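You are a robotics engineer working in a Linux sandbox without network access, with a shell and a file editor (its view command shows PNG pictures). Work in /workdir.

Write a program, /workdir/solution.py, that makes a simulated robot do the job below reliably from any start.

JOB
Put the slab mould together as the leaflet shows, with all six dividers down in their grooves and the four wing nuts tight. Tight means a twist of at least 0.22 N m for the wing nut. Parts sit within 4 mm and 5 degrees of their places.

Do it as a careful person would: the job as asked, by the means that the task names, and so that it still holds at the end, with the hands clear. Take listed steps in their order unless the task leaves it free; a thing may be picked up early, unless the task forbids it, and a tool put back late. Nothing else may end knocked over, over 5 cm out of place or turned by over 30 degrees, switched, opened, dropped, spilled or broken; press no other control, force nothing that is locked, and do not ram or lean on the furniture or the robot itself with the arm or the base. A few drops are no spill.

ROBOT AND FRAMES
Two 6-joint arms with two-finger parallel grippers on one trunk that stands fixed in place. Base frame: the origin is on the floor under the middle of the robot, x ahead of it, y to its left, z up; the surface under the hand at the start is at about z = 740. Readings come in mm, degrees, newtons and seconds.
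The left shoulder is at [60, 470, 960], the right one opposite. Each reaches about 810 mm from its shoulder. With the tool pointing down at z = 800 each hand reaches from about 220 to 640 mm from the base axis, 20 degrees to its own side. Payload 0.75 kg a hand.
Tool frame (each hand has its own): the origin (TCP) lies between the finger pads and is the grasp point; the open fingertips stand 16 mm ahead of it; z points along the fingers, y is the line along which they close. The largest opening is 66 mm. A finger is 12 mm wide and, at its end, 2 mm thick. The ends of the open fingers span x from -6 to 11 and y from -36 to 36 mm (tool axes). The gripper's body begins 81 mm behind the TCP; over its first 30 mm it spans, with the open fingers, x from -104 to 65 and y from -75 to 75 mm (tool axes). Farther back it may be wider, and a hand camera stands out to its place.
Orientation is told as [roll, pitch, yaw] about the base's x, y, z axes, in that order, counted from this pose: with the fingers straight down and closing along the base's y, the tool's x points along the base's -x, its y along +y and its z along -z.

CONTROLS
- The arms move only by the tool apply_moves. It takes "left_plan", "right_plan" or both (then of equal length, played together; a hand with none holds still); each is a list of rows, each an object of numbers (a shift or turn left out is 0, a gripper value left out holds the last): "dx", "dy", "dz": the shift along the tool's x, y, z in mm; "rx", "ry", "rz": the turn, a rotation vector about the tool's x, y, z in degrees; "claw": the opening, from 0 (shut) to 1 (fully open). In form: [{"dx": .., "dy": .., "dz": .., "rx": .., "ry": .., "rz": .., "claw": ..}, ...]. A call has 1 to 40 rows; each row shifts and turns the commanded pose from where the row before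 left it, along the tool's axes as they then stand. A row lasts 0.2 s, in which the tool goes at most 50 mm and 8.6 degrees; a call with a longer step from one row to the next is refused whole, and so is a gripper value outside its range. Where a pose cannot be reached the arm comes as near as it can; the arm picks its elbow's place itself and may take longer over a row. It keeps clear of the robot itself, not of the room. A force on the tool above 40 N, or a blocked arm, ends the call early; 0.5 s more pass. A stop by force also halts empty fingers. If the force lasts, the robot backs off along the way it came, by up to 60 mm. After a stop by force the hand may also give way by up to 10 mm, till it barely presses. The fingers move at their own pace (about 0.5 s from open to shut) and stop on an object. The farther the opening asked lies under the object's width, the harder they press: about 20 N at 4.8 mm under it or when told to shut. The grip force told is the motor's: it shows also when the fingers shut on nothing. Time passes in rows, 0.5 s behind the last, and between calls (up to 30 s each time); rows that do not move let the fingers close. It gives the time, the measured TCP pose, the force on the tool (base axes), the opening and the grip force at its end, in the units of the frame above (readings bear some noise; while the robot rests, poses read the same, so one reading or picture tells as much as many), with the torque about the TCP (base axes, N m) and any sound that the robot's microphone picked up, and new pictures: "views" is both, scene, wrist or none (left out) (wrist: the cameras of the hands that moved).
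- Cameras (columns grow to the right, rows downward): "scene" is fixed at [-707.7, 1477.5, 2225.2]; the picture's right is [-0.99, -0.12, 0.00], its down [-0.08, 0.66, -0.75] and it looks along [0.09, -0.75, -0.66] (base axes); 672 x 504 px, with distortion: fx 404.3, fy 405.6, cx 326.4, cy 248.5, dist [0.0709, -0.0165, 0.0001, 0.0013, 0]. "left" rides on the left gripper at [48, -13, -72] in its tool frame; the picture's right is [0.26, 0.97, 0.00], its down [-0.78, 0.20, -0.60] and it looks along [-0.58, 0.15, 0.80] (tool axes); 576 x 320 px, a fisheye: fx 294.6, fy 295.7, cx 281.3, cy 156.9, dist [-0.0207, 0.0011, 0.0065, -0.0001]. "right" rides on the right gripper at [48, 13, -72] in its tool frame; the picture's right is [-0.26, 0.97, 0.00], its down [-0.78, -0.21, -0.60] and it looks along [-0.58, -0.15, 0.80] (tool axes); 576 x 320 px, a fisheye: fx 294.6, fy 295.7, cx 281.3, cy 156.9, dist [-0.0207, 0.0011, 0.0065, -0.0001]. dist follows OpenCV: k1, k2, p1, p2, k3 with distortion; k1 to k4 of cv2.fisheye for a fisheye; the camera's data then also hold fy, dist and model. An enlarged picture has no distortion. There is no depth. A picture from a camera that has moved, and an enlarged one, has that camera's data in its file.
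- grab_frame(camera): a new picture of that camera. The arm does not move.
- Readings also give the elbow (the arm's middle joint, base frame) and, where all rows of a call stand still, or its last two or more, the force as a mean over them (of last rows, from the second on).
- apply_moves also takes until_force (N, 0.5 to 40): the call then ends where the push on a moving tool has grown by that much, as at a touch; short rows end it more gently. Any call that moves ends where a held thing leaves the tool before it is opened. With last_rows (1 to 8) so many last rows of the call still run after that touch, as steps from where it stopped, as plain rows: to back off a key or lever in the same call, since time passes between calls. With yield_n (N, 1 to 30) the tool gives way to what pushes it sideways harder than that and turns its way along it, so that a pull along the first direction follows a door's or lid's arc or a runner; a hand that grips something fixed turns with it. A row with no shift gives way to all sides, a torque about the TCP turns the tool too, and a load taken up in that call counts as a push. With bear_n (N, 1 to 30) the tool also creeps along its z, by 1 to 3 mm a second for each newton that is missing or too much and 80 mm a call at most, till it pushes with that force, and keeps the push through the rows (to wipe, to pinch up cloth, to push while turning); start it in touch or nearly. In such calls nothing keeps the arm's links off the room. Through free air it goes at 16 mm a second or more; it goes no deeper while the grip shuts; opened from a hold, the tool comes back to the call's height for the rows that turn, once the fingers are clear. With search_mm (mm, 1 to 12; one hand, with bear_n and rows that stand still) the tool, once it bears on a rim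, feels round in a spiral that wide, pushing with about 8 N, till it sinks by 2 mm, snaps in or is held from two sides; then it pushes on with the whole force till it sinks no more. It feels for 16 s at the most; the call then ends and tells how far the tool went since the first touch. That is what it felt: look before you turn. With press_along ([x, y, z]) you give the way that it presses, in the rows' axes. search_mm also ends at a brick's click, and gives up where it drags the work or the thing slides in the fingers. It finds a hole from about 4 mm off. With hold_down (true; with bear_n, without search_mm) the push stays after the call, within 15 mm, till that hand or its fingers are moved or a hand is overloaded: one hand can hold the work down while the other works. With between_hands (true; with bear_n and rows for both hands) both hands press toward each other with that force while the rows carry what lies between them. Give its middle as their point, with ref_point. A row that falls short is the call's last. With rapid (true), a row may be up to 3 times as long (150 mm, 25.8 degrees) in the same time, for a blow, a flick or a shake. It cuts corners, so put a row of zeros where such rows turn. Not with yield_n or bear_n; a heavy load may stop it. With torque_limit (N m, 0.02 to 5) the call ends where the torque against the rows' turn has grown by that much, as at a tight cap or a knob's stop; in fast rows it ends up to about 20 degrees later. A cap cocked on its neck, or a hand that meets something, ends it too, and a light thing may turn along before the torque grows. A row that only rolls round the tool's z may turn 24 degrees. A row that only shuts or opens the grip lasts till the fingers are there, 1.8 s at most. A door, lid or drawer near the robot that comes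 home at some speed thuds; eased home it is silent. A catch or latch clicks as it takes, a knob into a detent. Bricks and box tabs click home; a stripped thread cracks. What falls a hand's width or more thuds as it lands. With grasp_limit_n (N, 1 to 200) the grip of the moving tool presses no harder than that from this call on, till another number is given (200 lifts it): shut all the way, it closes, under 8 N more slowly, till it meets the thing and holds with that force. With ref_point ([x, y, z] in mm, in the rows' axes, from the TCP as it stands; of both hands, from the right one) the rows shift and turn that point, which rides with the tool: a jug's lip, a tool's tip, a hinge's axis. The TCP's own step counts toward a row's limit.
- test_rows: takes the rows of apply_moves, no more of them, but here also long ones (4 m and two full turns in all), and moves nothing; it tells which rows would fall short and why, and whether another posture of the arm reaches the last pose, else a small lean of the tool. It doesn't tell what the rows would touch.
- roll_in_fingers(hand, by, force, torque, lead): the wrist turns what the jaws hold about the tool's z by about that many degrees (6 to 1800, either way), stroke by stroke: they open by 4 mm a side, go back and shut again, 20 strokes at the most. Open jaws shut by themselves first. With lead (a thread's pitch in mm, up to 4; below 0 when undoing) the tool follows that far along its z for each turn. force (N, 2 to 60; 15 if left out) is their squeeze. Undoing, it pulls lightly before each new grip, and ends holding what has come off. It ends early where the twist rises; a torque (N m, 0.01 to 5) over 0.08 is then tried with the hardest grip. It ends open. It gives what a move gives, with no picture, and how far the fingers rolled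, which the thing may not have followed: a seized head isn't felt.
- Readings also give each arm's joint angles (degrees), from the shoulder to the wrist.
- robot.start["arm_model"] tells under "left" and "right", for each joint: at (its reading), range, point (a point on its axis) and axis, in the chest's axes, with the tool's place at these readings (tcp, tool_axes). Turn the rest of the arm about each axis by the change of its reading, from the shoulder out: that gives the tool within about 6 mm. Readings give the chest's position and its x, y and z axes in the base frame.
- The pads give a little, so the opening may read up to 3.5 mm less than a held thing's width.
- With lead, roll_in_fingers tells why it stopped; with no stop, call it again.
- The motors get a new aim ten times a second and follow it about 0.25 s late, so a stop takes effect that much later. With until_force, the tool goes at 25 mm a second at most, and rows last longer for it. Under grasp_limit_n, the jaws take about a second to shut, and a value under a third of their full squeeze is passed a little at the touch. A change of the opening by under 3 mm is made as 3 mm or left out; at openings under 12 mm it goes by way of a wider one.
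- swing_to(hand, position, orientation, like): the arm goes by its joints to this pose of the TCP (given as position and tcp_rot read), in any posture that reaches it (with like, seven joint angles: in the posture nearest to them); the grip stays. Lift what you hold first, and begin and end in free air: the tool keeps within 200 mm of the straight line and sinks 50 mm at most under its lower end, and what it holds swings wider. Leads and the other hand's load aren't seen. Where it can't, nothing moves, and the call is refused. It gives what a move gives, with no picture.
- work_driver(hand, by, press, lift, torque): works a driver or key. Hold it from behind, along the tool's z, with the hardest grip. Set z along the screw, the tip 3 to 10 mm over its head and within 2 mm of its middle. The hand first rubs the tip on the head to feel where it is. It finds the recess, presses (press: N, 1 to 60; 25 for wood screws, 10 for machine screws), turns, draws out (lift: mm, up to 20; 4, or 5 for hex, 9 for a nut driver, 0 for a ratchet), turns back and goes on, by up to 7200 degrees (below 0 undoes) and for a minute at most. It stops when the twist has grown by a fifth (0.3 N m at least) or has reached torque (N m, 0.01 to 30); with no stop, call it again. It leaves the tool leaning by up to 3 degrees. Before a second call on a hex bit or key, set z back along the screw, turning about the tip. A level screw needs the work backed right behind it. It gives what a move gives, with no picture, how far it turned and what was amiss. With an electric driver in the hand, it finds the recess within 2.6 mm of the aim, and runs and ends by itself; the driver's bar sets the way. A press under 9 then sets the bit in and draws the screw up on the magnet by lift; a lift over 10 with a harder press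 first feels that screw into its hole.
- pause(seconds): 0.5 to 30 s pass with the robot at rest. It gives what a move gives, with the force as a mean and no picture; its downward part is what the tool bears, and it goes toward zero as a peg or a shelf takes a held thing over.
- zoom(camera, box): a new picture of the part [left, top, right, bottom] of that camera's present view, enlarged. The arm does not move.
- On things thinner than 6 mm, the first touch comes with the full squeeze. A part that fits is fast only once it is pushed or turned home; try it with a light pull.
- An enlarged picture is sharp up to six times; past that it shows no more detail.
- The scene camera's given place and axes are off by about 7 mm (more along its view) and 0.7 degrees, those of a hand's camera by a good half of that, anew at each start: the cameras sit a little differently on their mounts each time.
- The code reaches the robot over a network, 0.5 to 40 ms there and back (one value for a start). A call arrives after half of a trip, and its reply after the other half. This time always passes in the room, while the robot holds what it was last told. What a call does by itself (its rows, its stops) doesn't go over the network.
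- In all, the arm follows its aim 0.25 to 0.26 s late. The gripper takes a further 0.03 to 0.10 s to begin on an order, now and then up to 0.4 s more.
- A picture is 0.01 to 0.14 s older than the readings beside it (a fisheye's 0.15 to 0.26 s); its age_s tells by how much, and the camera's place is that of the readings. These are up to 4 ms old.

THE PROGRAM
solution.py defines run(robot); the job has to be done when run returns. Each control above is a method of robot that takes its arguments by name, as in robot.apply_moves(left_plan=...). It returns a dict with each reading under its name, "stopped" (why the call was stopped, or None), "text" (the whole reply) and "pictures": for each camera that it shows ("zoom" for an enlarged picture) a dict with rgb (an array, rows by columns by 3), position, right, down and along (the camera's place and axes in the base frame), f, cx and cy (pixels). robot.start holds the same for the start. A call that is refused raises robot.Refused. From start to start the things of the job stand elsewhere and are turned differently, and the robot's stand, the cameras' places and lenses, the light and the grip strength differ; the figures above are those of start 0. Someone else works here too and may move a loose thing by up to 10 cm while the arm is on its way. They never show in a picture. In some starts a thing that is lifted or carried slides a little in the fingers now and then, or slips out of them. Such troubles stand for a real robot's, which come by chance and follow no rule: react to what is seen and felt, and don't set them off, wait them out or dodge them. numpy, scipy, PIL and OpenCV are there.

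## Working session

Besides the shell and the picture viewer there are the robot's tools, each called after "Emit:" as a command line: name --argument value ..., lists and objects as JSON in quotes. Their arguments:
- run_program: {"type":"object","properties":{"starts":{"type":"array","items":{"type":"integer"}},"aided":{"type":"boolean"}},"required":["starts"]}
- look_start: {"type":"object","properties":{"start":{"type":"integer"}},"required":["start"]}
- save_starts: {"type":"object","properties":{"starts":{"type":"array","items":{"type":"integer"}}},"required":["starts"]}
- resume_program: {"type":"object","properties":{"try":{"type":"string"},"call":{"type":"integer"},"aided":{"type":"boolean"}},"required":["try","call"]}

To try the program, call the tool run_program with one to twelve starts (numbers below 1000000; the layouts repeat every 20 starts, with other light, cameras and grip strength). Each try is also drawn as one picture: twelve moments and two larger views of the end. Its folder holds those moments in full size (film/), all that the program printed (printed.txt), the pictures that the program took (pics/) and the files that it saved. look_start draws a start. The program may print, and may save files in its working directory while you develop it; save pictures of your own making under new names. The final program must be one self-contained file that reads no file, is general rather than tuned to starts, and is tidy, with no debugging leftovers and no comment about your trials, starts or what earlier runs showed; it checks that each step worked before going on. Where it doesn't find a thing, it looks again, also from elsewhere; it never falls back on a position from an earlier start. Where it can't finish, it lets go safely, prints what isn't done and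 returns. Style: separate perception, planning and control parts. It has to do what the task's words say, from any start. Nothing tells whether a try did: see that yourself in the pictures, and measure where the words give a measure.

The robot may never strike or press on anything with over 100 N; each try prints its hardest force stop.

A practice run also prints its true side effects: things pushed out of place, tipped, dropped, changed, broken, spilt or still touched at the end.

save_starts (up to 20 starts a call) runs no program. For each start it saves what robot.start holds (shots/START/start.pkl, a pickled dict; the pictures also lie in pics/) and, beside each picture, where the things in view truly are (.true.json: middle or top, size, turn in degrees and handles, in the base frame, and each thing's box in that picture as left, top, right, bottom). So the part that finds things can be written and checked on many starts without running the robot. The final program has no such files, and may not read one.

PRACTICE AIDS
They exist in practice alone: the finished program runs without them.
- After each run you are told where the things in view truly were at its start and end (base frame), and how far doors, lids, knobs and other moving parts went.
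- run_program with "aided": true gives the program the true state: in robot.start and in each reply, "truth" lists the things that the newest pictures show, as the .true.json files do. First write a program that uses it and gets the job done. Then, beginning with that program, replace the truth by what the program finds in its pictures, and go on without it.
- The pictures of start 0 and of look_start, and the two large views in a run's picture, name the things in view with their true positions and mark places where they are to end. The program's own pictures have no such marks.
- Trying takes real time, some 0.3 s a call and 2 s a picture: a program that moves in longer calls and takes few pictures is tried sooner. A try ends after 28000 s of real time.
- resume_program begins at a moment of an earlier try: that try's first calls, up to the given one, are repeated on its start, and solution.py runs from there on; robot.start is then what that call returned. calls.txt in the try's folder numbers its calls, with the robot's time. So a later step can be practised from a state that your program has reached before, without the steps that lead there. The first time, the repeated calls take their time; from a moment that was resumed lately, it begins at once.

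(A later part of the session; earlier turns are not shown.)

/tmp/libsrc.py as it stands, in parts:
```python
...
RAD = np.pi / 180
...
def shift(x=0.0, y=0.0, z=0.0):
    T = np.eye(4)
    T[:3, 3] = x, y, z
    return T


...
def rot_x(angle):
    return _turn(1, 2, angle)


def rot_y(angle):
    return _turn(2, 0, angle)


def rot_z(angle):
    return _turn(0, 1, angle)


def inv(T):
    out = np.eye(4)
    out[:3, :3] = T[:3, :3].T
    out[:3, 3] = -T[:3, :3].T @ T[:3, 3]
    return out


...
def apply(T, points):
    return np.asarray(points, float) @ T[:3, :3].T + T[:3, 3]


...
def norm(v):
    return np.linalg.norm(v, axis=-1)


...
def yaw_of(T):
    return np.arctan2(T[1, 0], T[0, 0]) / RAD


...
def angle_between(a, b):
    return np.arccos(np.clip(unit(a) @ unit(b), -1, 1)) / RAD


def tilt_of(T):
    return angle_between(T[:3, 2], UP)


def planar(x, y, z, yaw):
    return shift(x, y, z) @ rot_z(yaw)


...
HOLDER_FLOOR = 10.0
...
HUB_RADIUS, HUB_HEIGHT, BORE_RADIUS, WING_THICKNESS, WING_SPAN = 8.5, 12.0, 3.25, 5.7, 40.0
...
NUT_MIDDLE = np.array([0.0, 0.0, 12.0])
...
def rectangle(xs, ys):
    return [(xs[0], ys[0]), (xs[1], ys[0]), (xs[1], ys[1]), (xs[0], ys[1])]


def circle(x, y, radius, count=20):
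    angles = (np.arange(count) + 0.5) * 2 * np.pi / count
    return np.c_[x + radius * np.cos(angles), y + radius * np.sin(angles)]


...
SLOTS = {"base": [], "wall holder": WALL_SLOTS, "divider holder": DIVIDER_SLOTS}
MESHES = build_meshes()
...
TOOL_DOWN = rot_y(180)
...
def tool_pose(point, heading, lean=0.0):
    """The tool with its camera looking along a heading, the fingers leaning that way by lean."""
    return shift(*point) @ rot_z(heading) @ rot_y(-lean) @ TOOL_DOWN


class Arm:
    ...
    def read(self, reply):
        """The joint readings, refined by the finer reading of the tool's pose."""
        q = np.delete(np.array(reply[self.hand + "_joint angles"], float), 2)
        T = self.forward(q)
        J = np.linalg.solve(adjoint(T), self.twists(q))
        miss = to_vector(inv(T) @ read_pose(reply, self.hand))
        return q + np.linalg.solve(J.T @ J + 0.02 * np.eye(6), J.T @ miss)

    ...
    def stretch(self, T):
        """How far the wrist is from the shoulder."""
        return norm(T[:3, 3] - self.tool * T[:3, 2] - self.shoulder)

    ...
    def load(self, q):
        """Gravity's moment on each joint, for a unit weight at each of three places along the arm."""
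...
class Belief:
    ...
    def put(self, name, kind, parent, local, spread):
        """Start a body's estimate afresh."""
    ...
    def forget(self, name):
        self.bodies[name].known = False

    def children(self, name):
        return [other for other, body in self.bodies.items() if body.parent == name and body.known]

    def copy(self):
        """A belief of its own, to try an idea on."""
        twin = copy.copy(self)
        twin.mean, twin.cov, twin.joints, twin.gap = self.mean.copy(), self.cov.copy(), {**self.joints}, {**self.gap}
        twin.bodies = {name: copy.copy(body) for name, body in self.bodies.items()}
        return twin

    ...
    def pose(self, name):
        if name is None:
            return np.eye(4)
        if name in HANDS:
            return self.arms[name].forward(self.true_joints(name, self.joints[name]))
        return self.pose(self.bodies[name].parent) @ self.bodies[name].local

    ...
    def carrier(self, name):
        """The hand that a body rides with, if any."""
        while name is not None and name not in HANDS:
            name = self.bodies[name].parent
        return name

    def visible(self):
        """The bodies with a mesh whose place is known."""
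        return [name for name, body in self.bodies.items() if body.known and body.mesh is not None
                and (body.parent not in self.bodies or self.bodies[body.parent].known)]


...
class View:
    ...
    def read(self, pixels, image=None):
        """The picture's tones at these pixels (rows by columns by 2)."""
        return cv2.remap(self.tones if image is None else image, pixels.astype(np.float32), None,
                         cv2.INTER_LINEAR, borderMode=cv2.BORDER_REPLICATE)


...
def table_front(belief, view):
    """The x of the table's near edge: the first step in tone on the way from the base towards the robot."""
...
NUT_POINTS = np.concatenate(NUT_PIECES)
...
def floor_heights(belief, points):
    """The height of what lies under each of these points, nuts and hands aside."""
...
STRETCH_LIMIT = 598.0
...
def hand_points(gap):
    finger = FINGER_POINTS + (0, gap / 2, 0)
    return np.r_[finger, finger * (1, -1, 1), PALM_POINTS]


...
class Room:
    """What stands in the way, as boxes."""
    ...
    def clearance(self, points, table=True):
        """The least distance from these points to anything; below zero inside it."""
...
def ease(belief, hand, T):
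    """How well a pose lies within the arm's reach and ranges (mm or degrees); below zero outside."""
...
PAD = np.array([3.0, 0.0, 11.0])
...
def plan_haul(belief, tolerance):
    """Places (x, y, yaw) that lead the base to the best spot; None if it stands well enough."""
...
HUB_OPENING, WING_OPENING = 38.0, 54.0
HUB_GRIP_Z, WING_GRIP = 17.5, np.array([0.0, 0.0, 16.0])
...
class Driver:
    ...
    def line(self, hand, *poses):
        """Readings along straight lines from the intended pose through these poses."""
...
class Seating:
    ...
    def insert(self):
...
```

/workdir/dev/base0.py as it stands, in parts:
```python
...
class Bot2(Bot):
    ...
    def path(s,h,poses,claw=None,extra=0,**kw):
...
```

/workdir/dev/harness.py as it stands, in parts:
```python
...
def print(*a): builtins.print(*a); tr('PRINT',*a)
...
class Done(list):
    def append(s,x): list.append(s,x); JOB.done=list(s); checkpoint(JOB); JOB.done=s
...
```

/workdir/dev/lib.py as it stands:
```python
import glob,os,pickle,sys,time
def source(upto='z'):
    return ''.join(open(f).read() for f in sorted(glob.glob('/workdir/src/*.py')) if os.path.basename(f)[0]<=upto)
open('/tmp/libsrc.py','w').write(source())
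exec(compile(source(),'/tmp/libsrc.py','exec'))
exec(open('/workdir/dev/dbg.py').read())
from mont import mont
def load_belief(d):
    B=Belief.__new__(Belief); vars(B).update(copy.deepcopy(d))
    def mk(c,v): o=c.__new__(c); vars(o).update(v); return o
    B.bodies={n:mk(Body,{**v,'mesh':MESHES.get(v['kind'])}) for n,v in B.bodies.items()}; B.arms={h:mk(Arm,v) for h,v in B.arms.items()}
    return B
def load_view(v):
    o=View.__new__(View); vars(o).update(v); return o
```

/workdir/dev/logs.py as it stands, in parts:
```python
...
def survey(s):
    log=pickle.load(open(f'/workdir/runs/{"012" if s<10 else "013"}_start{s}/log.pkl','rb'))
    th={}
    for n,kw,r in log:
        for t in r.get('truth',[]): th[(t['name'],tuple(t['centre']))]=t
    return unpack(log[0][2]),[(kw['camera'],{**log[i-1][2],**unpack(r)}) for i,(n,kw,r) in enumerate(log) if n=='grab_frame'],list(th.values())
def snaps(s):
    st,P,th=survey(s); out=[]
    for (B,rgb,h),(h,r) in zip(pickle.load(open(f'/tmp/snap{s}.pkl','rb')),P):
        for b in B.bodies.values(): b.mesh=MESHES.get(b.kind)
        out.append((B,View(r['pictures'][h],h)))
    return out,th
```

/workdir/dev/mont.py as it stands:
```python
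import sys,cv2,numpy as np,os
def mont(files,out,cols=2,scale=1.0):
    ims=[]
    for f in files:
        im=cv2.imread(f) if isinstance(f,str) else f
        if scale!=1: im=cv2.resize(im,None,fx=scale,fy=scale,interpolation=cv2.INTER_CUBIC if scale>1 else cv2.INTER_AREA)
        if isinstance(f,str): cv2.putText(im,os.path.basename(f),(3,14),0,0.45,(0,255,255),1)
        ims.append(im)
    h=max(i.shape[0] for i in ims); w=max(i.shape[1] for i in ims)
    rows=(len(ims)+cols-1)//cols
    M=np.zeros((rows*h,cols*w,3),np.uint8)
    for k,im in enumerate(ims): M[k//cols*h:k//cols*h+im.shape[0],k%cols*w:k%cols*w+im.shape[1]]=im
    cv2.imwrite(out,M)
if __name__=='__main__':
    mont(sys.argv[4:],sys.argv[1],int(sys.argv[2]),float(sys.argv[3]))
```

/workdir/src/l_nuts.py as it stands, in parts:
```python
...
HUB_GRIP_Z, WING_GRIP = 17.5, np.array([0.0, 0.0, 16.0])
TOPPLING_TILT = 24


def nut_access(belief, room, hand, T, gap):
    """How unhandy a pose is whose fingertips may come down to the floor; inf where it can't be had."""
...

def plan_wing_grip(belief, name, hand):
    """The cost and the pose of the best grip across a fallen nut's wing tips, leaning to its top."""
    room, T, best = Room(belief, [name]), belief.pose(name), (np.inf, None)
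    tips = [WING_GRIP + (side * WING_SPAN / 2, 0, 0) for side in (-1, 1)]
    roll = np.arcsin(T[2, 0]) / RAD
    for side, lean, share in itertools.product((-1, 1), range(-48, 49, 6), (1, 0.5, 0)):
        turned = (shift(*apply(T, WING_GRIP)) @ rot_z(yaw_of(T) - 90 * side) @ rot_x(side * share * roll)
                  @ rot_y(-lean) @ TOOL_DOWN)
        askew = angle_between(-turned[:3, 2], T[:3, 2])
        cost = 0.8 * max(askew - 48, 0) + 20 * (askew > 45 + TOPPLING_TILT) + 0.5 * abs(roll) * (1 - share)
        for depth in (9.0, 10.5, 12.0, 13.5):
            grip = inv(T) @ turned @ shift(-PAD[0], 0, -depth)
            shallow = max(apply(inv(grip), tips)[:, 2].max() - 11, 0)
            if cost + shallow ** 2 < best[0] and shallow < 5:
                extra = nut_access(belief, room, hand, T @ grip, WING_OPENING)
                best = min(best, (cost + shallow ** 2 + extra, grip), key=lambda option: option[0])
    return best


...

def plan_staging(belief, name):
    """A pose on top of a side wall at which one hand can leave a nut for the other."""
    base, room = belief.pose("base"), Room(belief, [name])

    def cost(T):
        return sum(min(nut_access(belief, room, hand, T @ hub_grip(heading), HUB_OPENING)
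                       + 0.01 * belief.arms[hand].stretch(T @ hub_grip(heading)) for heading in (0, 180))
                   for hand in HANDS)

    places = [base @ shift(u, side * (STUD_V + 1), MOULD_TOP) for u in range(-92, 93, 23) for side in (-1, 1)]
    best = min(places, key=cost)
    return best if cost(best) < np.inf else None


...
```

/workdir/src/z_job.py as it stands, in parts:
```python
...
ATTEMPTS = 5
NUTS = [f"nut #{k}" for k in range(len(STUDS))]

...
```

```bash
cd /workdir; ls runs/022_start0 | head -80 | tr '\n' ' '; cat > /tmp/t1.py <<'EOF'
import sys; sys.path.insert(0,'/workdir/dev')
from lib import *
np.set_printoptions(suppress=True,precision=1,linewidth=200)
b,H,J,n=pickle.load(open('/workdir/runs/022_start0/ck771.pkl','rb')); B=load_belief(b)
name='nut #3'; T=B.pose(name); print(T, B.pose('wall holder'), B.front)
print(apply(T,NUT_POINTS)[:,2].min())
tips = [WING_GRIP + (side * WING_SPAN / 2, 0, 0) for side in (-1, 1)]
print(apply(T,tips), apply(inv(B.pose('wall holder')),apply(T,tips)))
room=Room(B,[name]); hand='left'
roll = np.arcsin(T[2, 0]) / RAD
for side, lean, share in itertools.product((-1, 1), range(-48, 49, 24), (1, 0.5, 0)):
    turned = (shift(*apply(T, WING_GRIP)) @ rot_z(yaw_of(T) - 90 * side) @ rot_x(side * share * roll) @ rot_y(-lean) @ TOOL_DOWN)
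    askew = angle_between(-turned[:3, 2], T[:3, 2])
    for depth in (9.0,13.5):
        grip = inv(T) @ turned @ shift(-PAD[0], 0, -depth); U=T@grip
        points = hand_points(WING_OPENING)
        cl=[room.clearance(apply(U, points[part])) for part in (points[:, 2] > 5, (points[:, 2] < 5) & (points[:, 2] > -60), points[:, 2] < -60)]
        print(side,lean,share,depth,'askew',round(askew),'tips',apply(inv(grip), tips)[:, 2],'ease',round(min(ease(B, hand, shift(z=rise) @ U) for rise in (0, 45))),np.array(cl))
EOF
python3 /tmp/t1.py
```

```text
calls.txt ck668.pkl ck771.pkl film film.png log.pkl o0581_0.jpg o0582_0.jpg o0585_0.jpg o0588_0.jpg o0590_0.jpg o0591_0.jpg o0593_0.jpg o0594_0.jpg o0598_0.jpg o0599_0.jpg o0603_0.jpg o0604_0.jpg o0610_0.jpg o0611_0.jpg o0626_0.jpg o0627_0.jpg o0632_0.jpg o0633_0.jpg o0638_0.jpg o0639_0.jpg o0647_0.jpg o0648_0.jpg o0667_0.jpg o0668_0.jpg o0670_0.jpg o0671_0.jpg o0675_0.jpg o0679_0.jpg o0681_0.jpg o0682_0.jpg o0689_0.jpg o0693_0.jpg o0694_0.jpg o0697_0.jpg o0704_0.jpg o0706_0.jpg o0707_0.jpg o0709_0.jpg o0710_0.jpg o0716_0.jpg o0717_0.jpg o0721_0.jpg o0722_0.jpg o0736_0.jpg o0737_0.jpg o0750_0.jpg o0751_0.jpg o0770_0.jpg o0771_0.jpg pics printed.txt solution.py trace.txt [[  0.9  -0.4  -0.2 275.2]
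 [ -0.1   0.1  -1.  257. ]
 [  0.4   0.9   0.  758.1]
 [  0.    0.    0.    1. ]] [[  1.   -0.1  -0.  418.3]
 [  0.1   1.    0.  345. ]
 [  0.   -0.    1.  740. ]
 [  0.    0.    0.    1. ]] 202.5
748.2742898195352
[[254.4 244.  750.9]
 [291.  238.5 766.1]] [[-168.9  -92.4   10.9]
 [-132.7  -99.8   26.1]]
-1 -48 1 9.0 askew 136 tips [9. 9.] ease 43 [ -0.5  -1.5 -26.9]
-1 -48 1 13.5 askew 136 tips [13.5 13.5] ease 42 [  2.3  -2.2 -26.6]
-1 -48 0.5 9.0 askew 136 tips [11.6  6.4] ease 53 [  4.2   7.9 -13.8]
-1 -48 0.5 13.5 askew 136 tips [16.1 10.9] ease 52 [  7.2   7.8 -13.8]
-1 -48 0 9.0 askew 136 tips [14.1  3.9] ease 64 [ 4.4  6.9 -4.9]
-1 -48 0 13.5 askew 136 tips [18.6  8.4] ease 63 [ 5.2  9.9 -1.9]
-1 -24 1 9.0 askew 112 tips [9. 9.] ease 3 [ -0.8  -8.4 -33. ]
-1 -24 1 13.5 askew 112 tips [13.5 13.5] ease 2 [  3.   -9.6 -30.2]
-1 -24 0.5 9.0 askew 112 tips [12.5  5.5] ease 12 [  3.9   2.2 -17.4]
-1 -24 0.5 13.5 askew 112 tips [17. 10.] ease 12 [  8.    1.7 -17.9]
-1 -24 0 9.0 askew 112 tips [15.9  2.1] ease 29 [ 4.  12.5 -3.4]
-1 -24 0 13.5 askew 112 tips [20.4  6.6] ease 30 [ 4.9 15.5 -1.6]
-1 0 1 9.0 askew 88 tips [9. 9.] ease -23 [  0.4 -10.4 -36.6]
-1 0 1 13.5 askew 88 tips [13.5 13.5] ease -10 [  4.6 -12.1 -32.5]
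-1 0 0.5 9.0 askew 88 tips [12.9  5.1] ease 19 [  5.2  -1.  -17.8]
-1 0 0.5 13.5 askew 88 tips [17.4  9.6] ease 21 [  9.6  -1.9 -13.3]
-1 0 0 9.0 askew 88 tips [16.6  1.4] ease 41 [ 1.8 10.8 -1.5]
-1 0 0 13.5 askew 88 tips [21.1  5.9] ease 43 [ 5.3 10.8  3. ]
-1 24 1 9.0 askew 64 tips [9. 9.] ease -20 [ -0.8  -8.3 -41. ]
-1 24 1 13.5 askew 64 tips [13.5 13.5] ease -20 [  3.  -10.1 -38. ]
-1 24 0.5 9.0 askew 64 tips [12.5  5.5] ease 9 [  4.   -1.3 -27.5]
-1 24 0.5 13.5 askew 64 tips [17. 10.] ease 10 [  8.   -2.3 -28.6]
-1 24 0 9.0 askew 64 tips [15.9  2.1] ease 43 [  3.2   7.1 -16. ]
-1 24 0 13.5 askew 64 tips [20.4  6.6] ease 43 [  7.4   6.8 -14.9]
-1 48 1 9.0 askew 40 tips [9. 9.] ease -19 [ -0.5 -10.6 -40.6]
-1 48 1 13.5 askew 40 tips [13.5 13.5] ease -19 [  2.3 -12.2 -42.3]
-1 48 0.5 9.0 askew 40 tips [11.6  6.4] ease 3 [  4.3  -1.  -32.2]
-1 48 0.5 13.5 askew 40 tips [16.1 10.9] ease 3 [  7.3  -2.1 -32.6]
-1 48 0 9.0 askew 40 tips [14.1  3.9] ease 28 [  3.3   4.9 -22.3]
-1 48 0 13.5 askew 40 tips [18.6  8.4] ease 28 [  7.4   3.6 -22.8]
1 -48 1 9.0 askew 40 tips [9. 9.] ease 44 [ -0.5 -10.4 -41.3]
1 -48 1 13.5 askew 40 tips [13.5 13.5] ease 45 [  2.3 -12.  -41.9]
1 -48 0.5 9.0 askew 40 tips [11.6  6.4] ease 44 [  4.2  -1.  -32.1]
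1 -48 0.5 13.5 askew 40 tips [16.1 10.9] ease 45 [  7.2  -2.1 -32.5]
1 -48 0 9.0 askew 40 tips [14.1  3.9] ease 42 [  3.2   4.8 -22.5]
1 -48 0 13.5 askew 40 tips [18.6  8.4] ease 42 [  7.3   3.  -23. ]
1 -24 1 9.0 askew 64 tips [9. 9.] ease 74 [ -0.8  -8.3 -40.9]
1 -24 1 13.5 askew 64 tips [13.5 13.5] ease 75 [  3.  -10.1 -38.8]
1 -24 0.5 9.0 askew 64 tips [12.5  5.5] ease 74 [  3.9  -1.3 -27.6]
1 -24 0.5 13.5 askew 64 tips [17. 10.] ease 75 [  8.   -2.4 -28.7]
1 -24 0 9.0 askew 64 tips [15.9  2.1] ease 70 [  3.2   7.  -16.3]
1 -24 0 13.5 askew 64 tips [20.4  6.6] ease 71 [  7.3   6.7 -15.7]
1 0 1 9.0 askew 88 tips [9. 9.] ease 16 [  0.4 -10.6 -36.6]
1 0 1 13.5 askew 88 tips [13.5 13.5] ease 16 [  4.6 -12.2 -32.5]
1 0 0.5 9.0 askew 88 tips [12.9  5.1] ease 20 [  5.2  -1.2 -17.8]
1 0 0.5 13.5 askew 88 tips [17.4  9.6] ease 22 [  9.6  -2.  -13.3]
1 0 0 9.0 askew 88 tips [16.6  1.4] ease 42 [ 1.9 10.7 -1.5]
1 0 0 13.5 askew 88 tips [21.1  5.9] ease 44 [ 5.3 10.7  3. ]
1 24 1 9.0 askew 112 tips [9. 9.] ease 1 [ -0.8  -8.6 -33.3]
1 24 1 13.5 askew 112 tips [13.5 13.5] ease -5 [  3.   -9.9 -29.9]
1 24 0.5 9.0 askew 112 tips [12.5  5.5] ease 11 [  4.    2.  -17.8]
1 24 0.5 13.5 askew 112 tips [17. 10.] ease 11 [  8.    1.5 -17.1]
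1 24 0 9.0 askew 112 tips [15.9  2.1] ease 29 [ 4.5 13.5 -3.6]
1 24 0 13.5 askew 112 tips [20.4  6.6] ease 30 [ 4.9 15.4 -1. ]
1 48 1 9.0 askew 136 tips [9. 9.] ease 22 [ -0.5  -1.9 -27.6]
1 48 1 13.5 askew 136 tips [13.5 13.5] ease 20 [  2.3  -2.6 -26.4]
1 48 0.5 9.0 askew 136 tips [11.6  6.4] ease -11 [  4.3   7.6 -14.2]
1 48 0.5 13.5 askew 136 tips [16.1 10.9] ease -10 [  7.3   7.5 -14.2]
1 48 0 9.0 askew 136 tips [14.1  3.9] ease 4 [ 5.5  8.5 -0.7]
1 48 0 13.5 askew 136 tips [18.6  8.4] ease 6 [ 5.7 11.6 -0.2]
```

```bash
cd /workdir; ls runs/020_start0/o045*; python3 dev/mont.py /tmp/m.png 2 1 runs/020_start0/o0457_0.jpg runs/020_start0/o0453_0.jpg
```

```text
runs/020_start0/o0453_0.jpg
runs/020_start0/o0454_0.jpg
runs/020_start0/o0455_0.jpg
runs/020_start0/o0456_0.jpg
runs/020_start0/o0457_0.jpg
runs/020_start0/o0459_0.jpg
```

View /tmp/m.png

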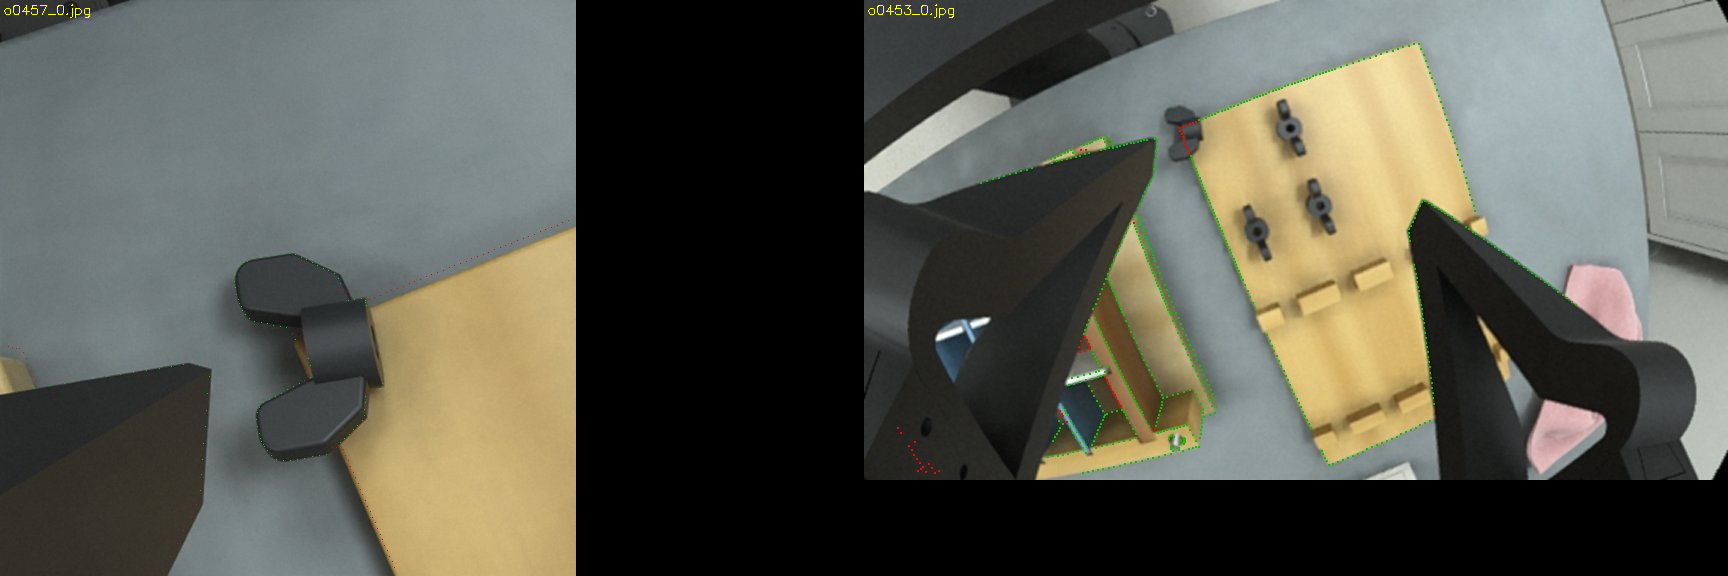

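```bash
cd /workdir; ls /tmp/snap* /tmp/*.pkl 2>/dev/null | head -50 | tr '\n' ' '; cat dev/n3.py | head -40; cat > /tmp/t2.py <<'EOF'
import sys; sys.path.insert(0,'/workdir/dev')
from logs import *
st,P,th=survey(0)
for t in th: print(t)
EOF
python3 /tmp/t2.py | cut -c1-330 | tail -8
```

```text
/tmp/Z.pkl /tmp/acc.pkl /tmp/snap0.pkl /tmp/snap0.pkl /tmp/snap1.pkl /tmp/snap1.pkl /tmp/snap10.pkl /tmp/snap10.pkl /tmp/snap11.pkl /tmp/snap11.pkl /tmp/snap12.pkl /tmp/snap12.pkl /tmp/snap13.pkl /tmp/snap13.pkl /tmp/snap14.pkl /tmp/snap14.pkl /tmp/snap15.pkl /tmp/snap15.pkl /tmp/snap16.pkl /tmp/snap16.pkl /tmp/snap17.pkl /tmp/snap17.pkl /tmp/snap18.pkl /tmp/snap18.pkl /tmp/snap19.pkl /tmp/snap19.pkl /tmp/snap2.pkl /tmp/snap2.pkl /tmp/snap3.pkl /tmp/snap3.pkl /tmp/snap4.pkl /tmp/snap4.pkl /tmp/snap5.pkl /tmp/snap5.pkl /tmp/snap6.pkl /tmp/snap6.pkl /tmp/snap7.pkl /tmp/snap7.pkl /tmp/snap8.pkl /tmp/snap8.pkl /tmp/snap9.pkl /tmp/snap9.pkl RESUME="018_start0/ck528.pkl"
def nut_truth(p):
    c=[t for t in REC.truth if 'nut' in t['name']]
    if not c: return ''
    t=min(c,key=lambda t:norm(np.array(t['centre'])-p)); return t['centre'],t['yaw']
def experiment(job):
    B,H=job.belief,job.hands
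    name,hand='nut 2','left'
    def raw(rows,**k):
        r=H.note(H.robot.apply_moves(left_plan=rows,**k))
        for row in rows: H.aim[hand]=H.aim[hand]@rot_z(row.get('rz',0))
        return r
    def rep(tag,pic=False):
        r=H.reply
        if pic: H.robot.grab_frame(camera='left')
        tr(tag,'lag',round(B.joints[hand][5]-B.arms[hand].inverse(H.aim[hand])[5],2),'q5',B.joints[hand][5].round(1),'tq',r['left_wrist_torque'][2],'gap',B.gap[hand],r['left_grasp_force'],nut_truth(B.pose(name)[:3,3]) if pic else '')
    back=[{'rz':-22.5}]*8+[{'rz':0.}]*1
    raw(back+[{'claw':0.}]); rep('closed',True)
    raw([{'rz':20.}]*6); rep('120',True)
    for j in range(20):
        r=raw([{'rz':2.}]*2); rep(j,j%2)
        if r['left_wrist_torque'][2]>0.9: break
    raw([{'claw':54/66}]); rep('open',True)
{'name': 'short divider', 'centre': [392.0, -350.0, 775.0], 'size': [179.0, 4.0, 50.0], 'yaw': 5.0, 'tilt': 0, 'foot_top_z': [750.0, 800.0]}
{'name': 'short divider', 'centre': [396.0, -390.0, 775.0], 'size': [179.0, 4.0, 50.0], 'yaw': 5.0, 'tilt': 0, 'foot_top_z': [750.0, 800.0]}
{'name': 'wing nut', 'centre': [348.0, 314.0, 762.0], 'size': [40.0, 17.0, 24.0], 'yaw': 3.0, 'tilt': 0, 'foot_top_z': [750.0, 774.0]}
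{'name': 'wing nut', 'centre': [351.0, 267.0, 762.0], 'size': [40.0, 17.0, 24.0], 'yaw': 3.0, 'tilt': 0, 'foot_top_z': [750.0, 774.0]}
{'name': 'wing nut', 'centre': [292.0, 311.0, 762.0], 'size': [40.0, 17.0, 24.0], 'yaw': 3.0, 'tilt': 0, 'foot_top_z': [750.0, 774.0]}
{'name': 'wing nut', 'centre': [273.0, 242.0, 758.0], 'size': [40.0, 17.0, 24.0], 'yaw': -9.0, 'tilt': 90, 'foot_top_z': [750.0, 767.0]}
{'name': 'divider holder', 'centre': [387.0, -290.0, 752.0], 'size': [236.0, 245.0, 24.0], 'yaw': -85.0, 'tilt': 0, 'foot_top_z': [740.0, 764.0]}
{'name': 'wall holder', 'centre': [415.0, 341.0, 752.0], 'size': [190.0, 310.0, 24.0], 'yaw': -87.0, 'tilt': 0, 'foot_top_z': [740.0, 764.0]}
```

```bash
cd /workdir; cat > dev/map.py <<'EOF'
import sys; sys.path.insert(0,'/workdir/dev')
from logs import *
np.set_printoptions(suppress=True,precision=0,linewidth=200)
tiles=[]; out={}
for s in range(20):
    S,th=snaps(s); B=S[-1][0]; B.front=B.front
    fr=[table_front(b,v) for b,v in S[-9:-7]]; B.front=np.median(fr)
    B.back = apply(B.pose("base"), MESHES["base"].tris.reshape(-1, 3))[:, 0].max() + 15
    path=plan_haul(B,6)
    img=np.full((400,420,3),255,np.uint8)
    def px(p): p=np.atleast_2d(p); return np.int32(np.c_[(620-p[:,1])*0.6,(700-p[:,0])*0.75*0.8+20])
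    def poly(T,lo,hi,c): cv2.polylines(img,[px(apply(T,[(x,y,0) for x,y in rectangle((lo[0],hi[0]),(lo[1],hi[1]))]))],True,c,1)
    for n in B.visible():
        if B.carrier(n) is None: poly(B.pose(n),B.bodies[n].mesh.low,B.bodies[n].mesh.high,(0,120,200) if n in SLOTS else (150,150,150))
    goal=None
    if path is not None: goal=planar(*path[-1][:2],740,path[-1][2]); poly(goal,MESHES['base'].low,MESHES['base'].high,(0,160,0))
    cv2.line(img,tuple(px((B.front,700))[0]),tuple(px((B.front,-700))[0]),(0,0,0))
    nuts=[]
    for t in th:
        if 'nut' in t['name'] and not any(norm(np.subtract(t['centre'],u['centre']))<12 for u in nuts): nuts.append(t)
    for t in nuts:
        T=planar(*t['centre'],t['yaw']); ly=t['tilt']>20
        poly(T,(-20,-12 if ly else -8),(20,12 if ly else 8),(0,0,255) if ly else (0,0,0))
        if ly: print(s,t['centre'],t['yaw'],t['tilt'],t['foot_top_z'])
    cv2.putText(img,str(s),(5,20),0,0.7,(0,0,0),2); tiles.append(img[40:350]); out[s]=(B.front,goal,nuts)
pickle.dump(out,open('/workdir/dev/layouts.pkl','wb'))
cv2.imwrite('/tmp/m.png',np.vstack([np.hstack(tiles[i:i+5]) for i in range(0,20,5)]))
EOF
python3 dev/map.py
```

```text
0 [273.0, 242.0, 758.0] -9.0 90 [750.0, 767.0]
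1 [422.0, 277.0, 750.0] -118.0 80 [733.0, 767.0]
2 [320.0, 378.0, 758.0] -83.0 90 [750.0, 767.0]
2 [311.0, 311.0, 750.0] 98.0 83 [733.0, 767.0]
3 [328.0, 345.0, 758.0] -105.0 90 [750.0, 767.0]
3 [269.0, 325.0, 750.0] 87.0 89 [735.0, 765.0]
4 [516.0, 380.0, 751.0] 174.0 75 [739.0, 763.0]
4 [416.0, 478.0, 758.0] 139.0 90 [750.0, 767.0]
4 [360.0, 466.0, 758.0] -122.0 90 [750.0, 767.0]
5 [361.0, 446.0, 758.0] -14.0 90 [750.0, 767.0]
6 [280.0, 345.0, 758.0] 170.0 90 [745.0, 772.0]
7 [359.0, 229.0, 750.0] 6.0 88 [734.0, 765.0]
8 [357.0, 342.0, 758.0] 105.0 90 [750.0, 767.0]
8 [341.0, 266.0, 751.0] 178.0 77 [740.0, 762.0]
8 [295.0, 356.0, 750.0] -7.0 92 [735.0, 765.0]
10 [375.0, 288.0, 758.0] 125.0 90 [750.0, 767.0]
11 [308.0, 474.0, 758.0] 88.0 90 [745.0, 772.0]
11 [342.0, 415.0, 749.0] 148.0 83 [733.0, 765.0]
12 [337.0, 397.0, 758.0] 176.0 90 [750.0, 767.0]
12 [463.0, 524.0, 751.0] -3.0 76 [740.0, 762.0]
12 [312.0, 326.0, 749.0] 149.0 83 [733.0, 765.0]
13 [280.0, 267.0, 749.0] 54.0 84 [733.0, 765.0]
14 [460.0, 256.0, 748.0] 9.0 90 [740.0, 757.0]
14 [314.0, 308.0, 758.0] -60.0 90 [750.0, 767.0]
16 [358.0, 303.0, 758.0] -56.0 90 [750.0, 767.0]
16 [301.0, 319.0, 758.0] -92.0 90 [750.0, 767.0]
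17 [312.0, 303.0, 758.0] 51.0 90 [750.0, 767.0]
18 [365.0, 228.0, 758.0] -125.0 90 [750.0, 767.0]
numpy/_core/fromnumeric.py:3860: RuntimeWarning: Mean of empty slice.
  return _methods._mean(a, axis=axis, dtype=dtype,
numpy/_core/_methods.py:144: RuntimeWarning: invalid value encountered in scalar divide
  ret = ret.dtype.type(ret / rcount)
/workdir/dev/map.py:11: RuntimeWarning: invalid value encountered in cast
  def px(p): p=np.atleast_2d(p); return np.int32(np.c_[(620-p[:,1])*0.6,(700-p[:,0])*0.75*0.8+20])
```

View /tmp/m.png

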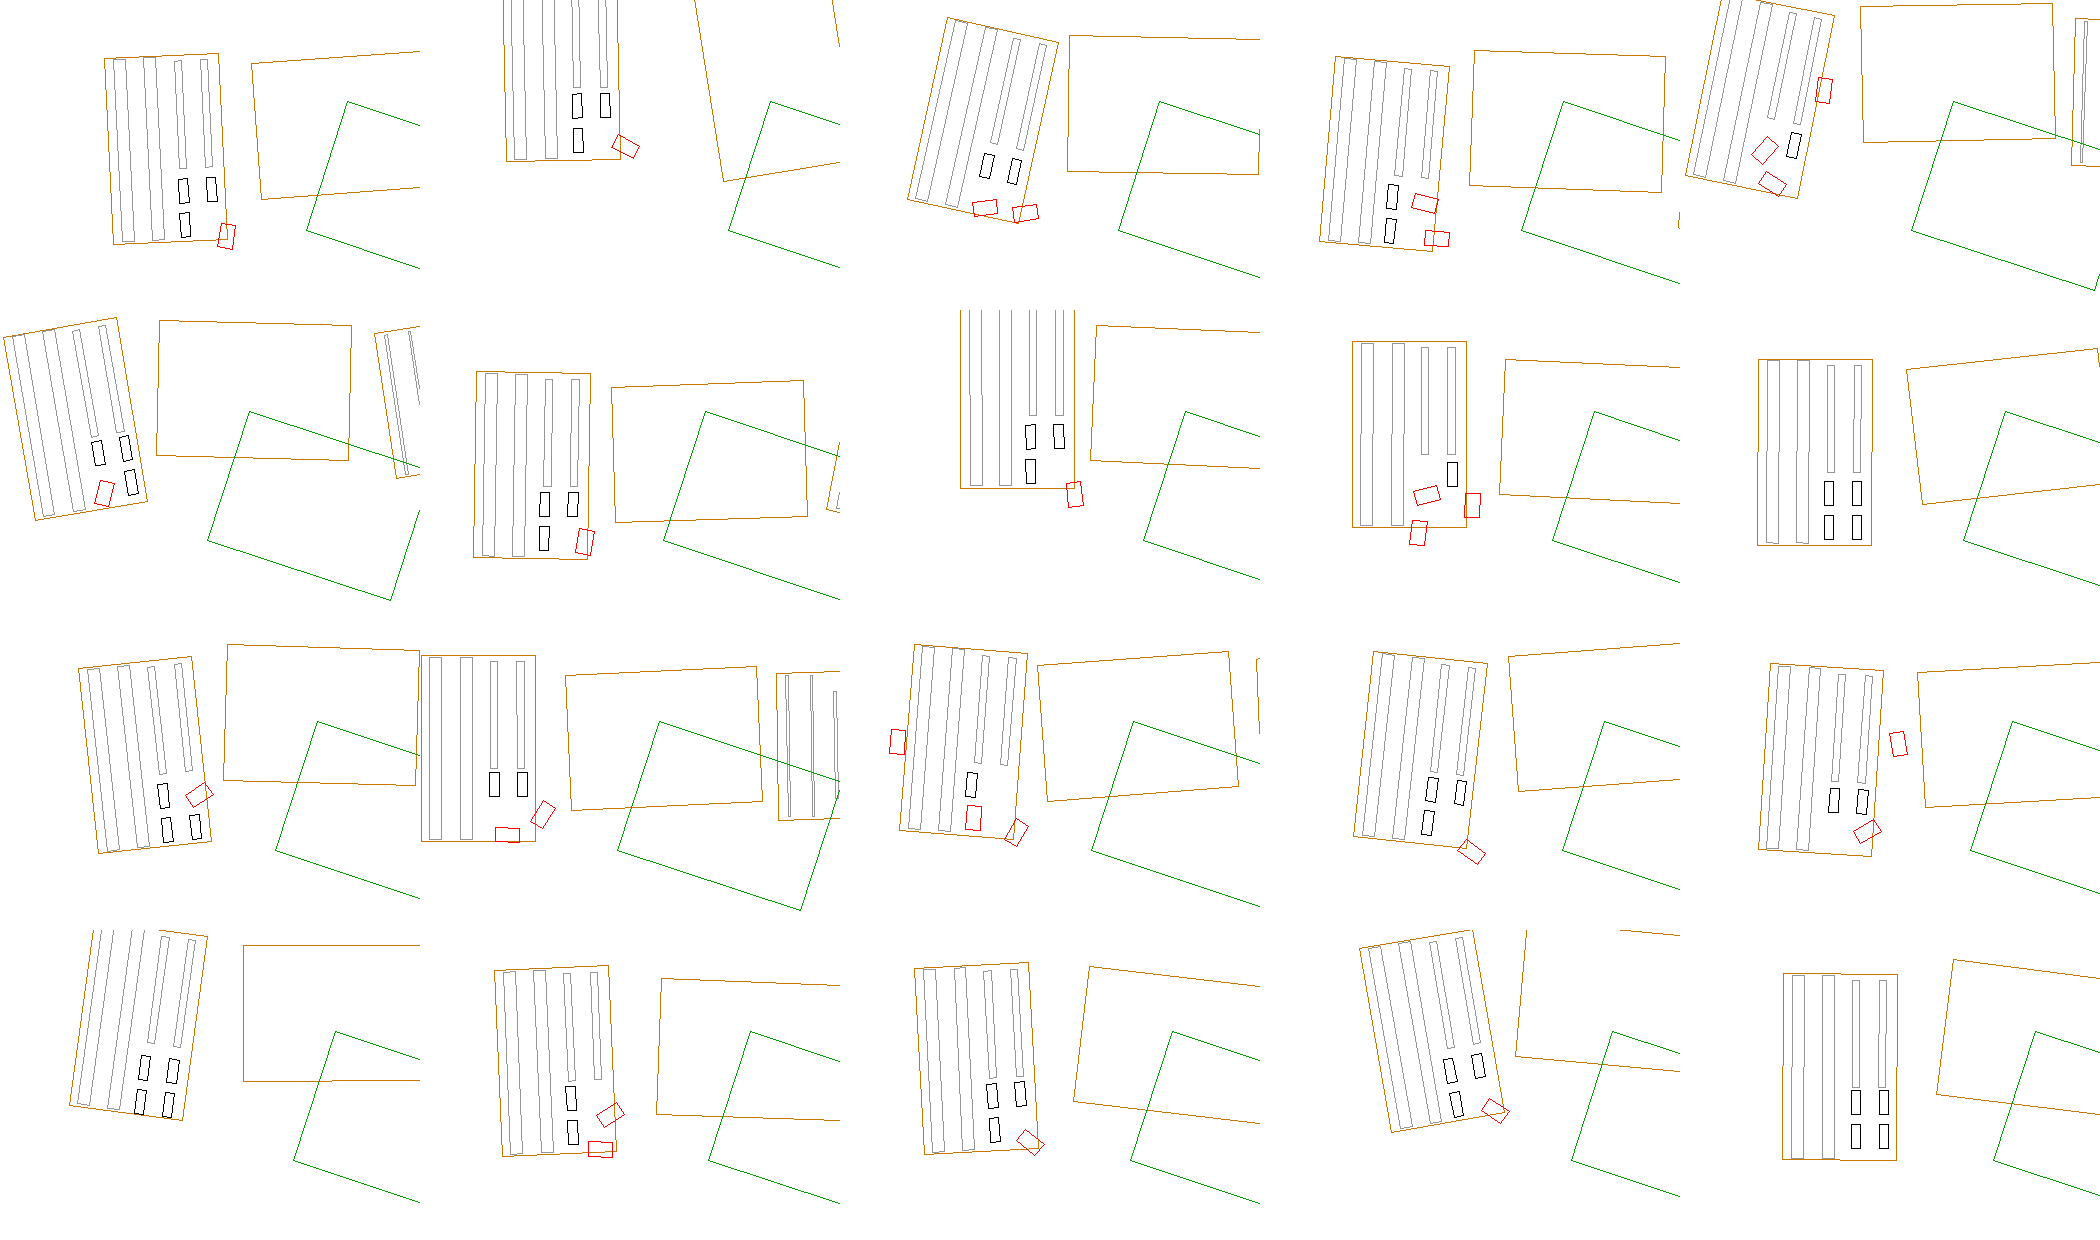

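```bash
cd /workdir; python3 - <<'EOF'
s=open('src/l_nuts.py').read()
i=s.index('def plan_wing_grip'); j=s.index('def plan_staging')
new='''def wing_grips(T, leans):
    """Grips (strain, pose in the nut's frame) across the wing tips of a fallen nut, leaning towards its top."""
    tips, roll = WING_GRIP + np.outer((-1, 1), (WING_SPAN / 2, 0, 0)), np.arcsin(T[2, 0]) / RAD
    for side, lean, share, depth in itertools.product((-1, 1), leans, (1, 0.5, 0), np.arange(3, 14, 1.0)):
        grip = (inv(T) @ shift(*apply(T, WING_GRIP)) @ rot_z(yaw_of(T) - 90 * side) @ rot_x(side * share * roll)
                @ rot_y(side * lean) @ TOOL_DOWN @ shift(-PAD[0], 0, -depth))
        shallow = max(apply(inv(grip), tips)[:, 2].max() - 10, 0)
        if shallow < 4.5:
            yield shallow ** 2 + 0.3 * abs(roll) * (1 - share), grip


def free_spots(belief, hand, name):
    """Spots (cost, point) on a holder's floor that have room for a nut, the best first."""
    room, shoulder = Room(belief, [name]), belief.arms[hand].shoulder
    holder = "wall holder" if hand == "left" else "divider holder"
    rated, spots = [], []
    for x, y in itertools.product(*(np.linspace(26 - half, half - 26, int(half / 5)) for half in MESHES[holder].high[:2])):
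        spot, width = apply(belief.pose(holder), (x, y, HOLDER_FLOOR)), 0
        while width < 54 and room.clearance(np.c_[circle(*spot[:2], width, 14), np.full(14, spot[2] + 9)]) > 6:
            width += 9
        if width > 18:
            rated.append((0.5 * (54 - width) + 0.04 * abs(norm((spot - shoulder)[:2]) - 370), spot))
    for cost, spot in sorted(rated, key=lambda option: option[0]):
        if all(norm(spot - other) > 24 for _, other in spots):
            spots.append((cost, spot))
    return spots[:12]


def plan_release(belief, hand, name, grip, spots):
    """The cost of letting go of a nut that is held by its wing tips, and the nut's pose for it.

    It is so nearly upright that it falls on its foot; failing that, it lies the way that suits the next grip.
    """
    room, best = Room(belief, [name]), (np.inf, None)
    points = np.r_[NUT_POINTS, apply(grip, hand_points(WING_SPAN)[np.abs(hand_points(0)[:, 2]) < 20])]
    for lean in sorted(range(-44, 45, 4), key=lambda lean: tilt_of(tool_pose((0, 0, 0), 0, lean) @ inv(grip))):
        turned = tool_pose((0, 0, 0), 0, lean) @ inv(grip)
        tilt = tilt_of(turned)
        if tilt > TOPPLING_TILT and abs(tilt - 90) > 8:
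            continue
        turned = shift(*-apply(turned, NUT_MIDDLE / 2)[:2], -apply(turned, points)[:, 2].min()) @ turned
        for (cost, spot), heading in itertools.product(spots, range(0, 360, 20)):
            T = planar(*spot, heading) @ turned
            if tilt > TOPPLING_TILT:
                cost += SHIFTING_COST + 0.15 * angle_between(T[:3, 2], (belief.arms[hand].shoulder - spot) * (1, 1, 0))
            else:
                cost += 0.3 * tilt + 0.02 * tilt ** 2
            if cost < best[0]:
                cost += nut_access(belief, room, hand, T @ grip, WING_OPENING)
                best = min(best, (cost, T), key=lambda option: option[0])
    return best


def plan_wing_grip(belief, name, hand):
    """The cost and the pose of the best grip on a fallen nut: one that can right it, else one that can shift it."""
    room, T, best = Room(belief, [name]), belief.pose(name), (np.inf, None)
    if belief.arms[hand].stretch(tool_pose(T[:3, 3], 0)) > STRETCH_LIMIT + 100:
        return best
    spots = free_spots(belief, hand, name)
    for leans in ((44, 40), (36, 32), (28, 24), (0, -8, 8), (-16, 16)):
        cost, grip = min(((strain + nut_access(belief, room, hand, T @ grip, WING_OPENING), grip)
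                          for strain, grip in wing_grips(T, leans)), key=lambda option: option[0])
        if cost < best[0]:
            best = min(best, (cost + plan_release(belief, hand, name, grip, spots)[0], grip),
                       key=lambda option: option[0])
    return best


'''
s=s[:i]+new+s[j:]
s=s.replace('TOPPLING_TILT = 24\n','TOPPLING_TILT, SHIFTING_COST = 24, 60\n')
open('src/l_nuts.py','w').write(s)
EOF
cat > dev/nutplan.py <<'EOF'
import sys; sys.path.insert(0,'/workdir/dev')
from logs import *
np.set_printoptions(suppress=True,precision=0,linewidth=200)
L=pickle.load(open('/workdir/dev/layouts.pkl','rb'))
def report(B,n):
    t=time.time(); c,g=plan_wing_grip(B,n,'left')
    if g is None: return 'NONE'
    T=B.pose(n); c2,P=plan_release(B,'left',n,g,free_spots(B,'left',n))
    return f"c{c:.0f} lean {tilt_of(T@g@TOOL_DOWN):.0f} -> c{c2:.0f} tilt {tilt_of(P):.0f} {apply(inv(B.pose('wall holder')),P[:3,3])[:2]} {time.time()-t:.1f}s"
def settle(B,T):
    for dz in np.arange(-6,9,0.5):
        U=shift(z=dz)@T; P=apply(U,NUT_POINTS); P=np.r_[P,(P+np.roll(P,2,0))/2]
        if (P[:,2]-floor_heights(B,P)).min()>-0.3: return U,dz
    return T,99
for s in map(int,sys.argv[1:]):
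    S,th=snaps(s); B=S[-1][0]; B.front=200; B.back=700
    wh=[t for t in th if t['name']=='wall holder'][0]; off=np.r_[B.pose('wall holder')[:2,3]-wh['centre'][:2],0]
    nuts=L[s][2]
    for k,t in enumerate(nuts): B.put(f'nut #{k}','nut',None,planar(*(t['centre']+off),t['yaw'])@shift(*-NUT_MIDDLE),np.zeros(6))
    for k,t in enumerate(nuts):
        if t['tilt']<20: continue
        h=t['foot_top_z'][1]-t['foot_top_z'][0]-24*abs(np.cos(t['tilt']*RAD)); r=np.interp(h,[17*np.cos(a*RAD)+40*np.sin(a*RAD) for a in range(50)],range(50))
        opts=[settle(B,planar(*(t['centre']+off),t['yaw'])@rot_x(a*t['tilt'])@rot_z(b*r)@shift(*-NUT_MIDDLE)) for a in(1,-1) for b in((1,-1) if r>3 else (1,))]
        m=min(abs(o[1]) for o in opts)
        for T,dz in [o for o in opts if abs(o[1])<m+1.5]:
            B.put(f'nut #{k}','nut',None,T,np.zeros(6)); n=f'nut #{k}'
            early=report(B,n) if t['centre'][2]<755 else '-'
            C=B.copy(); [C.forget(x) for x in C.children('wall holder')]
            print(s,t['centre'],'roll',round(r),'dz',dz,'| early',early,'| bare',report(C,n),flush=True)
EOF
(python3 dev/nutplan.py 0 1 2 3 4 5 6 7 > /tmp/a.txt 2>&1 &  python3 dev/nutplan.py 8 10 11 12 13 14 18 > /tmp/b.txt 2>&1; wait); cat /tmp/a.txt /tmp/b.txt
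```

```text
0 [273.0, 242.0, 758.0] roll 0 dz 0.5 | early - | bare NONE
0 [273.0, 242.0, 758.0] roll 0 dz 0.5 | early - | bare NONE
1 [422.0, 277.0, 750.0] roll 20 dz 0.5 | early c94 lean 13 -> c71 tilt 92 [-123.  -71.] 0.7s | bare c84 lean 13 -> c61 tilt 92 [-114.   69.] 0.9s
2 [320.0, 378.0, 758.0] roll 0 dz 0.5 | early - | bare c61 lean 0 -> c61 tilt 90 [-54.  70.] 1.0s
2 [320.0, 378.0, 758.0] roll 0 dz 0.5 | early - | bare c63 lean 0 -> c63 tilt 90 [-63.  45.] 1.3s
2 [311.0, 311.0, 750.0] roll 23 dz 0.0 | early NONE | bare NONE
3 [328.0, 345.0, 758.0] roll 0 dz 0.5 | early - | bare c62 lean 0 -> c62 tilt 90 [58. 62.] 1.0s
3 [328.0, 345.0, 758.0] roll 0 dz 0.5 | early - | bare c64 lean 16 -> c64 tilt 86 [57. 14.] 1.2s
3 [269.0, 325.0, 750.0] roll 20 dz -0.5 | early NONE | bare NONE
3 [269.0, 325.0, 750.0] roll 20 dz -0.5 | early NONE | bare NONE
4 [516.0, 380.0, 751.0] roll 1 dz 1.0 | early NONE | bare c70 lean 8 -> c61 tilt 91 [-98.  64.] 1.2s
4 [416.0, 478.0, 758.0] roll 0 dz 0.5 | early - | bare c5 lean 36 -> c5 tilt 10 [-77.  -7.] 1.3s
4 [416.0, 478.0, 758.0] roll 0 dz 0.5 | early - | bare c63 lean 0 -> c63 tilt 94 [-72.  -5.] 1.8s
4 [360.0, 466.0, 758.0] roll 0 dz 0.5 | early - | bare c9 lean 32 -> c8 tilt 14 [-102.   62.] 1.2s
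4 [360.0, 466.0, 758.0] roll 0 dz 0.5 | early - | bare c64 lean 0 -> c64 tilt 94 [-123.   70.] 1.5s
5 [361.0, 446.0, 758.0] roll 0 dz 0.5 | early - | bare c4 lean 40 -> c3 tilt 6 [-60.  69.] 1.3s
5 [361.0, 446.0, 758.0] roll 0 dz 0.5 | early - | bare c64 lean 0 -> c64 tilt 90 [-55.  72.] 1.6s
6 [280.0, 345.0, 758.0] roll 15 dz 0.5 | early - | bare NONE
6 [280.0, 345.0, 758.0] roll 15 dz 0.5 | early - | bare NONE
6 [280.0, 345.0, 758.0] roll 15 dz 0.5 | early - | bare NONE
6 [280.0, 345.0, 758.0] roll 15 dz 0.5 | early - | bare c69 lean 22 -> c69 tilt 90 [-64.  73.] 1.7s
7 [359.0, 229.0, 750.0] roll 21 dz -0.5 | early NONE | bare NONE
7 [359.0, 229.0, 750.0] roll 21 dz -0.5 | early NONE | bare NONE
8 [357.0, 342.0, 758.0] roll 0 dz 0.5 | early - | bare c3 lean 40 -> c3 tilt 6 [-69.  -7.] 1.5s
8 [357.0, 342.0, 758.0] roll 0 dz 0.5 | early - | bare c61 lean 40 -> c61 tilt 90 [-63. -10.] 1.6s
8 [341.0, 266.0, 751.0] roll 0 dz 0.0 | early c19 lean 24 -> c19 tilt 9 [-69. -16.] 1.3s | bare c2 lean 32 -> c2 tilt 1 [-69.  31.] 1.3s
8 [295.0, 356.0, 750.0] roll 19 dz -0.5 | early NONE | bare NONE
8 [295.0, 356.0, 750.0] roll 19 dz -0.5 | early NONE | bare NONE
10 [375.0, 288.0, 758.0] roll 0 dz 0.5 | early - | bare c7 lean 36 -> c7 tilt 10 [-68.  39.] 1.5s
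10 [375.0, 288.0, 758.0] roll 0 dz 0.5 | early - | bare c63 lean 40 -> c63 tilt 90 [-63.  68.] 2.0s
11 [308.0, 474.0, 758.0] roll 15 dz 0.5 | early - | bare c34 lean 32 -> c9 tilt 14 [-69.  70.] 1.2s
11 [308.0, 474.0, 758.0] roll 15 dz 0.5 | early - | bare c34 lean 32 -> c9 tilt 14 [-69.  70.] 1.2s
11 [308.0, 474.0, 758.0] roll 15 dz 0.5 | early - | bare c66 lean 32 -> c61 tilt 90 [-63.  71.] 1.3s
11 [308.0, 474.0, 758.0] roll 15 dz 0.5 | early - | bare c63 lean 33 -> c61 tilt 90 [-63.  71.] 1.1s
11 [342.0, 415.0, 749.0] roll 19 dz 1.0 | early NONE | bare NONE
12 [337.0, 397.0, 758.0] roll 0 dz 0.5 | early - | bare c11 lean 44 -> c2 tilt 2 [-69.  69.] 1.2s
12 [337.0, 397.0, 758.0] roll 0 dz 0.5 | early - | bare c64 lean 8 -> c64 tilt 90 [-63.  71.] 1.2s
12 [463.0, 524.0, 751.0] roll 0 dz 0.0 | early c75 lean 0 -> c71 tilt 84 [-63. -71.] 1.1s | bare c1 lean 32 -> c1 tilt 0 [-69.  69.] 1.3s
12 [312.0, 326.0, 749.0] roll 19 dz 1.0 | early c44 lean 24 -> c29 tilt 23 [-70. -71.] 1.2s | bare c13 lean 36 -> c3 tilt 4 [-68.  69.] 1.2s
13 [280.0, 267.0, 749.0] roll 20 dz 0.5 | early NONE | bare NONE
13 [280.0, 267.0, 749.0] roll 20 dz 1.0 | early NONE | bare NONE
14 [460.0, 256.0, 748.0] roll 0 dz 0.5 | early c23 lean 32 -> c22 tilt 14 [-121.  -32.] 1.2s | bare c11 lean 32 -> c11 tilt 14 [52. 63.] 1.3s
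14 [460.0, 256.0, 748.0] roll 0 dz 0.5 | early c79 lean 16 -> c79 tilt 86 [-117.  -36.] 1.3s | bare c65 lean 16 -> c65 tilt 86 [57. 60.] 1.8s
14 [314.0, 308.0, 758.0] roll 0 dz 0.5 | early - | bare c63 lean 0 -> c63 tilt 90 [-63.  69.] 1.2s
14 [314.0, 308.0, 758.0] roll 0 dz 0.5 | early - | bare c65 lean 16 -> c65 tilt 86 [57. 60.] 1.4s
18 [365.0, 228.0, 758.0] roll 0 dz 0.5 | early - | bare c61 lean 0 -> c61 tilt 90 [-72.  43.] 1.0s
18 [365.0, 228.0, 758.0] roll 0 dz 0.5 | early - | bare c63 lean 0 -> c63 tilt 94 [-72.  45.] 1.1s
```

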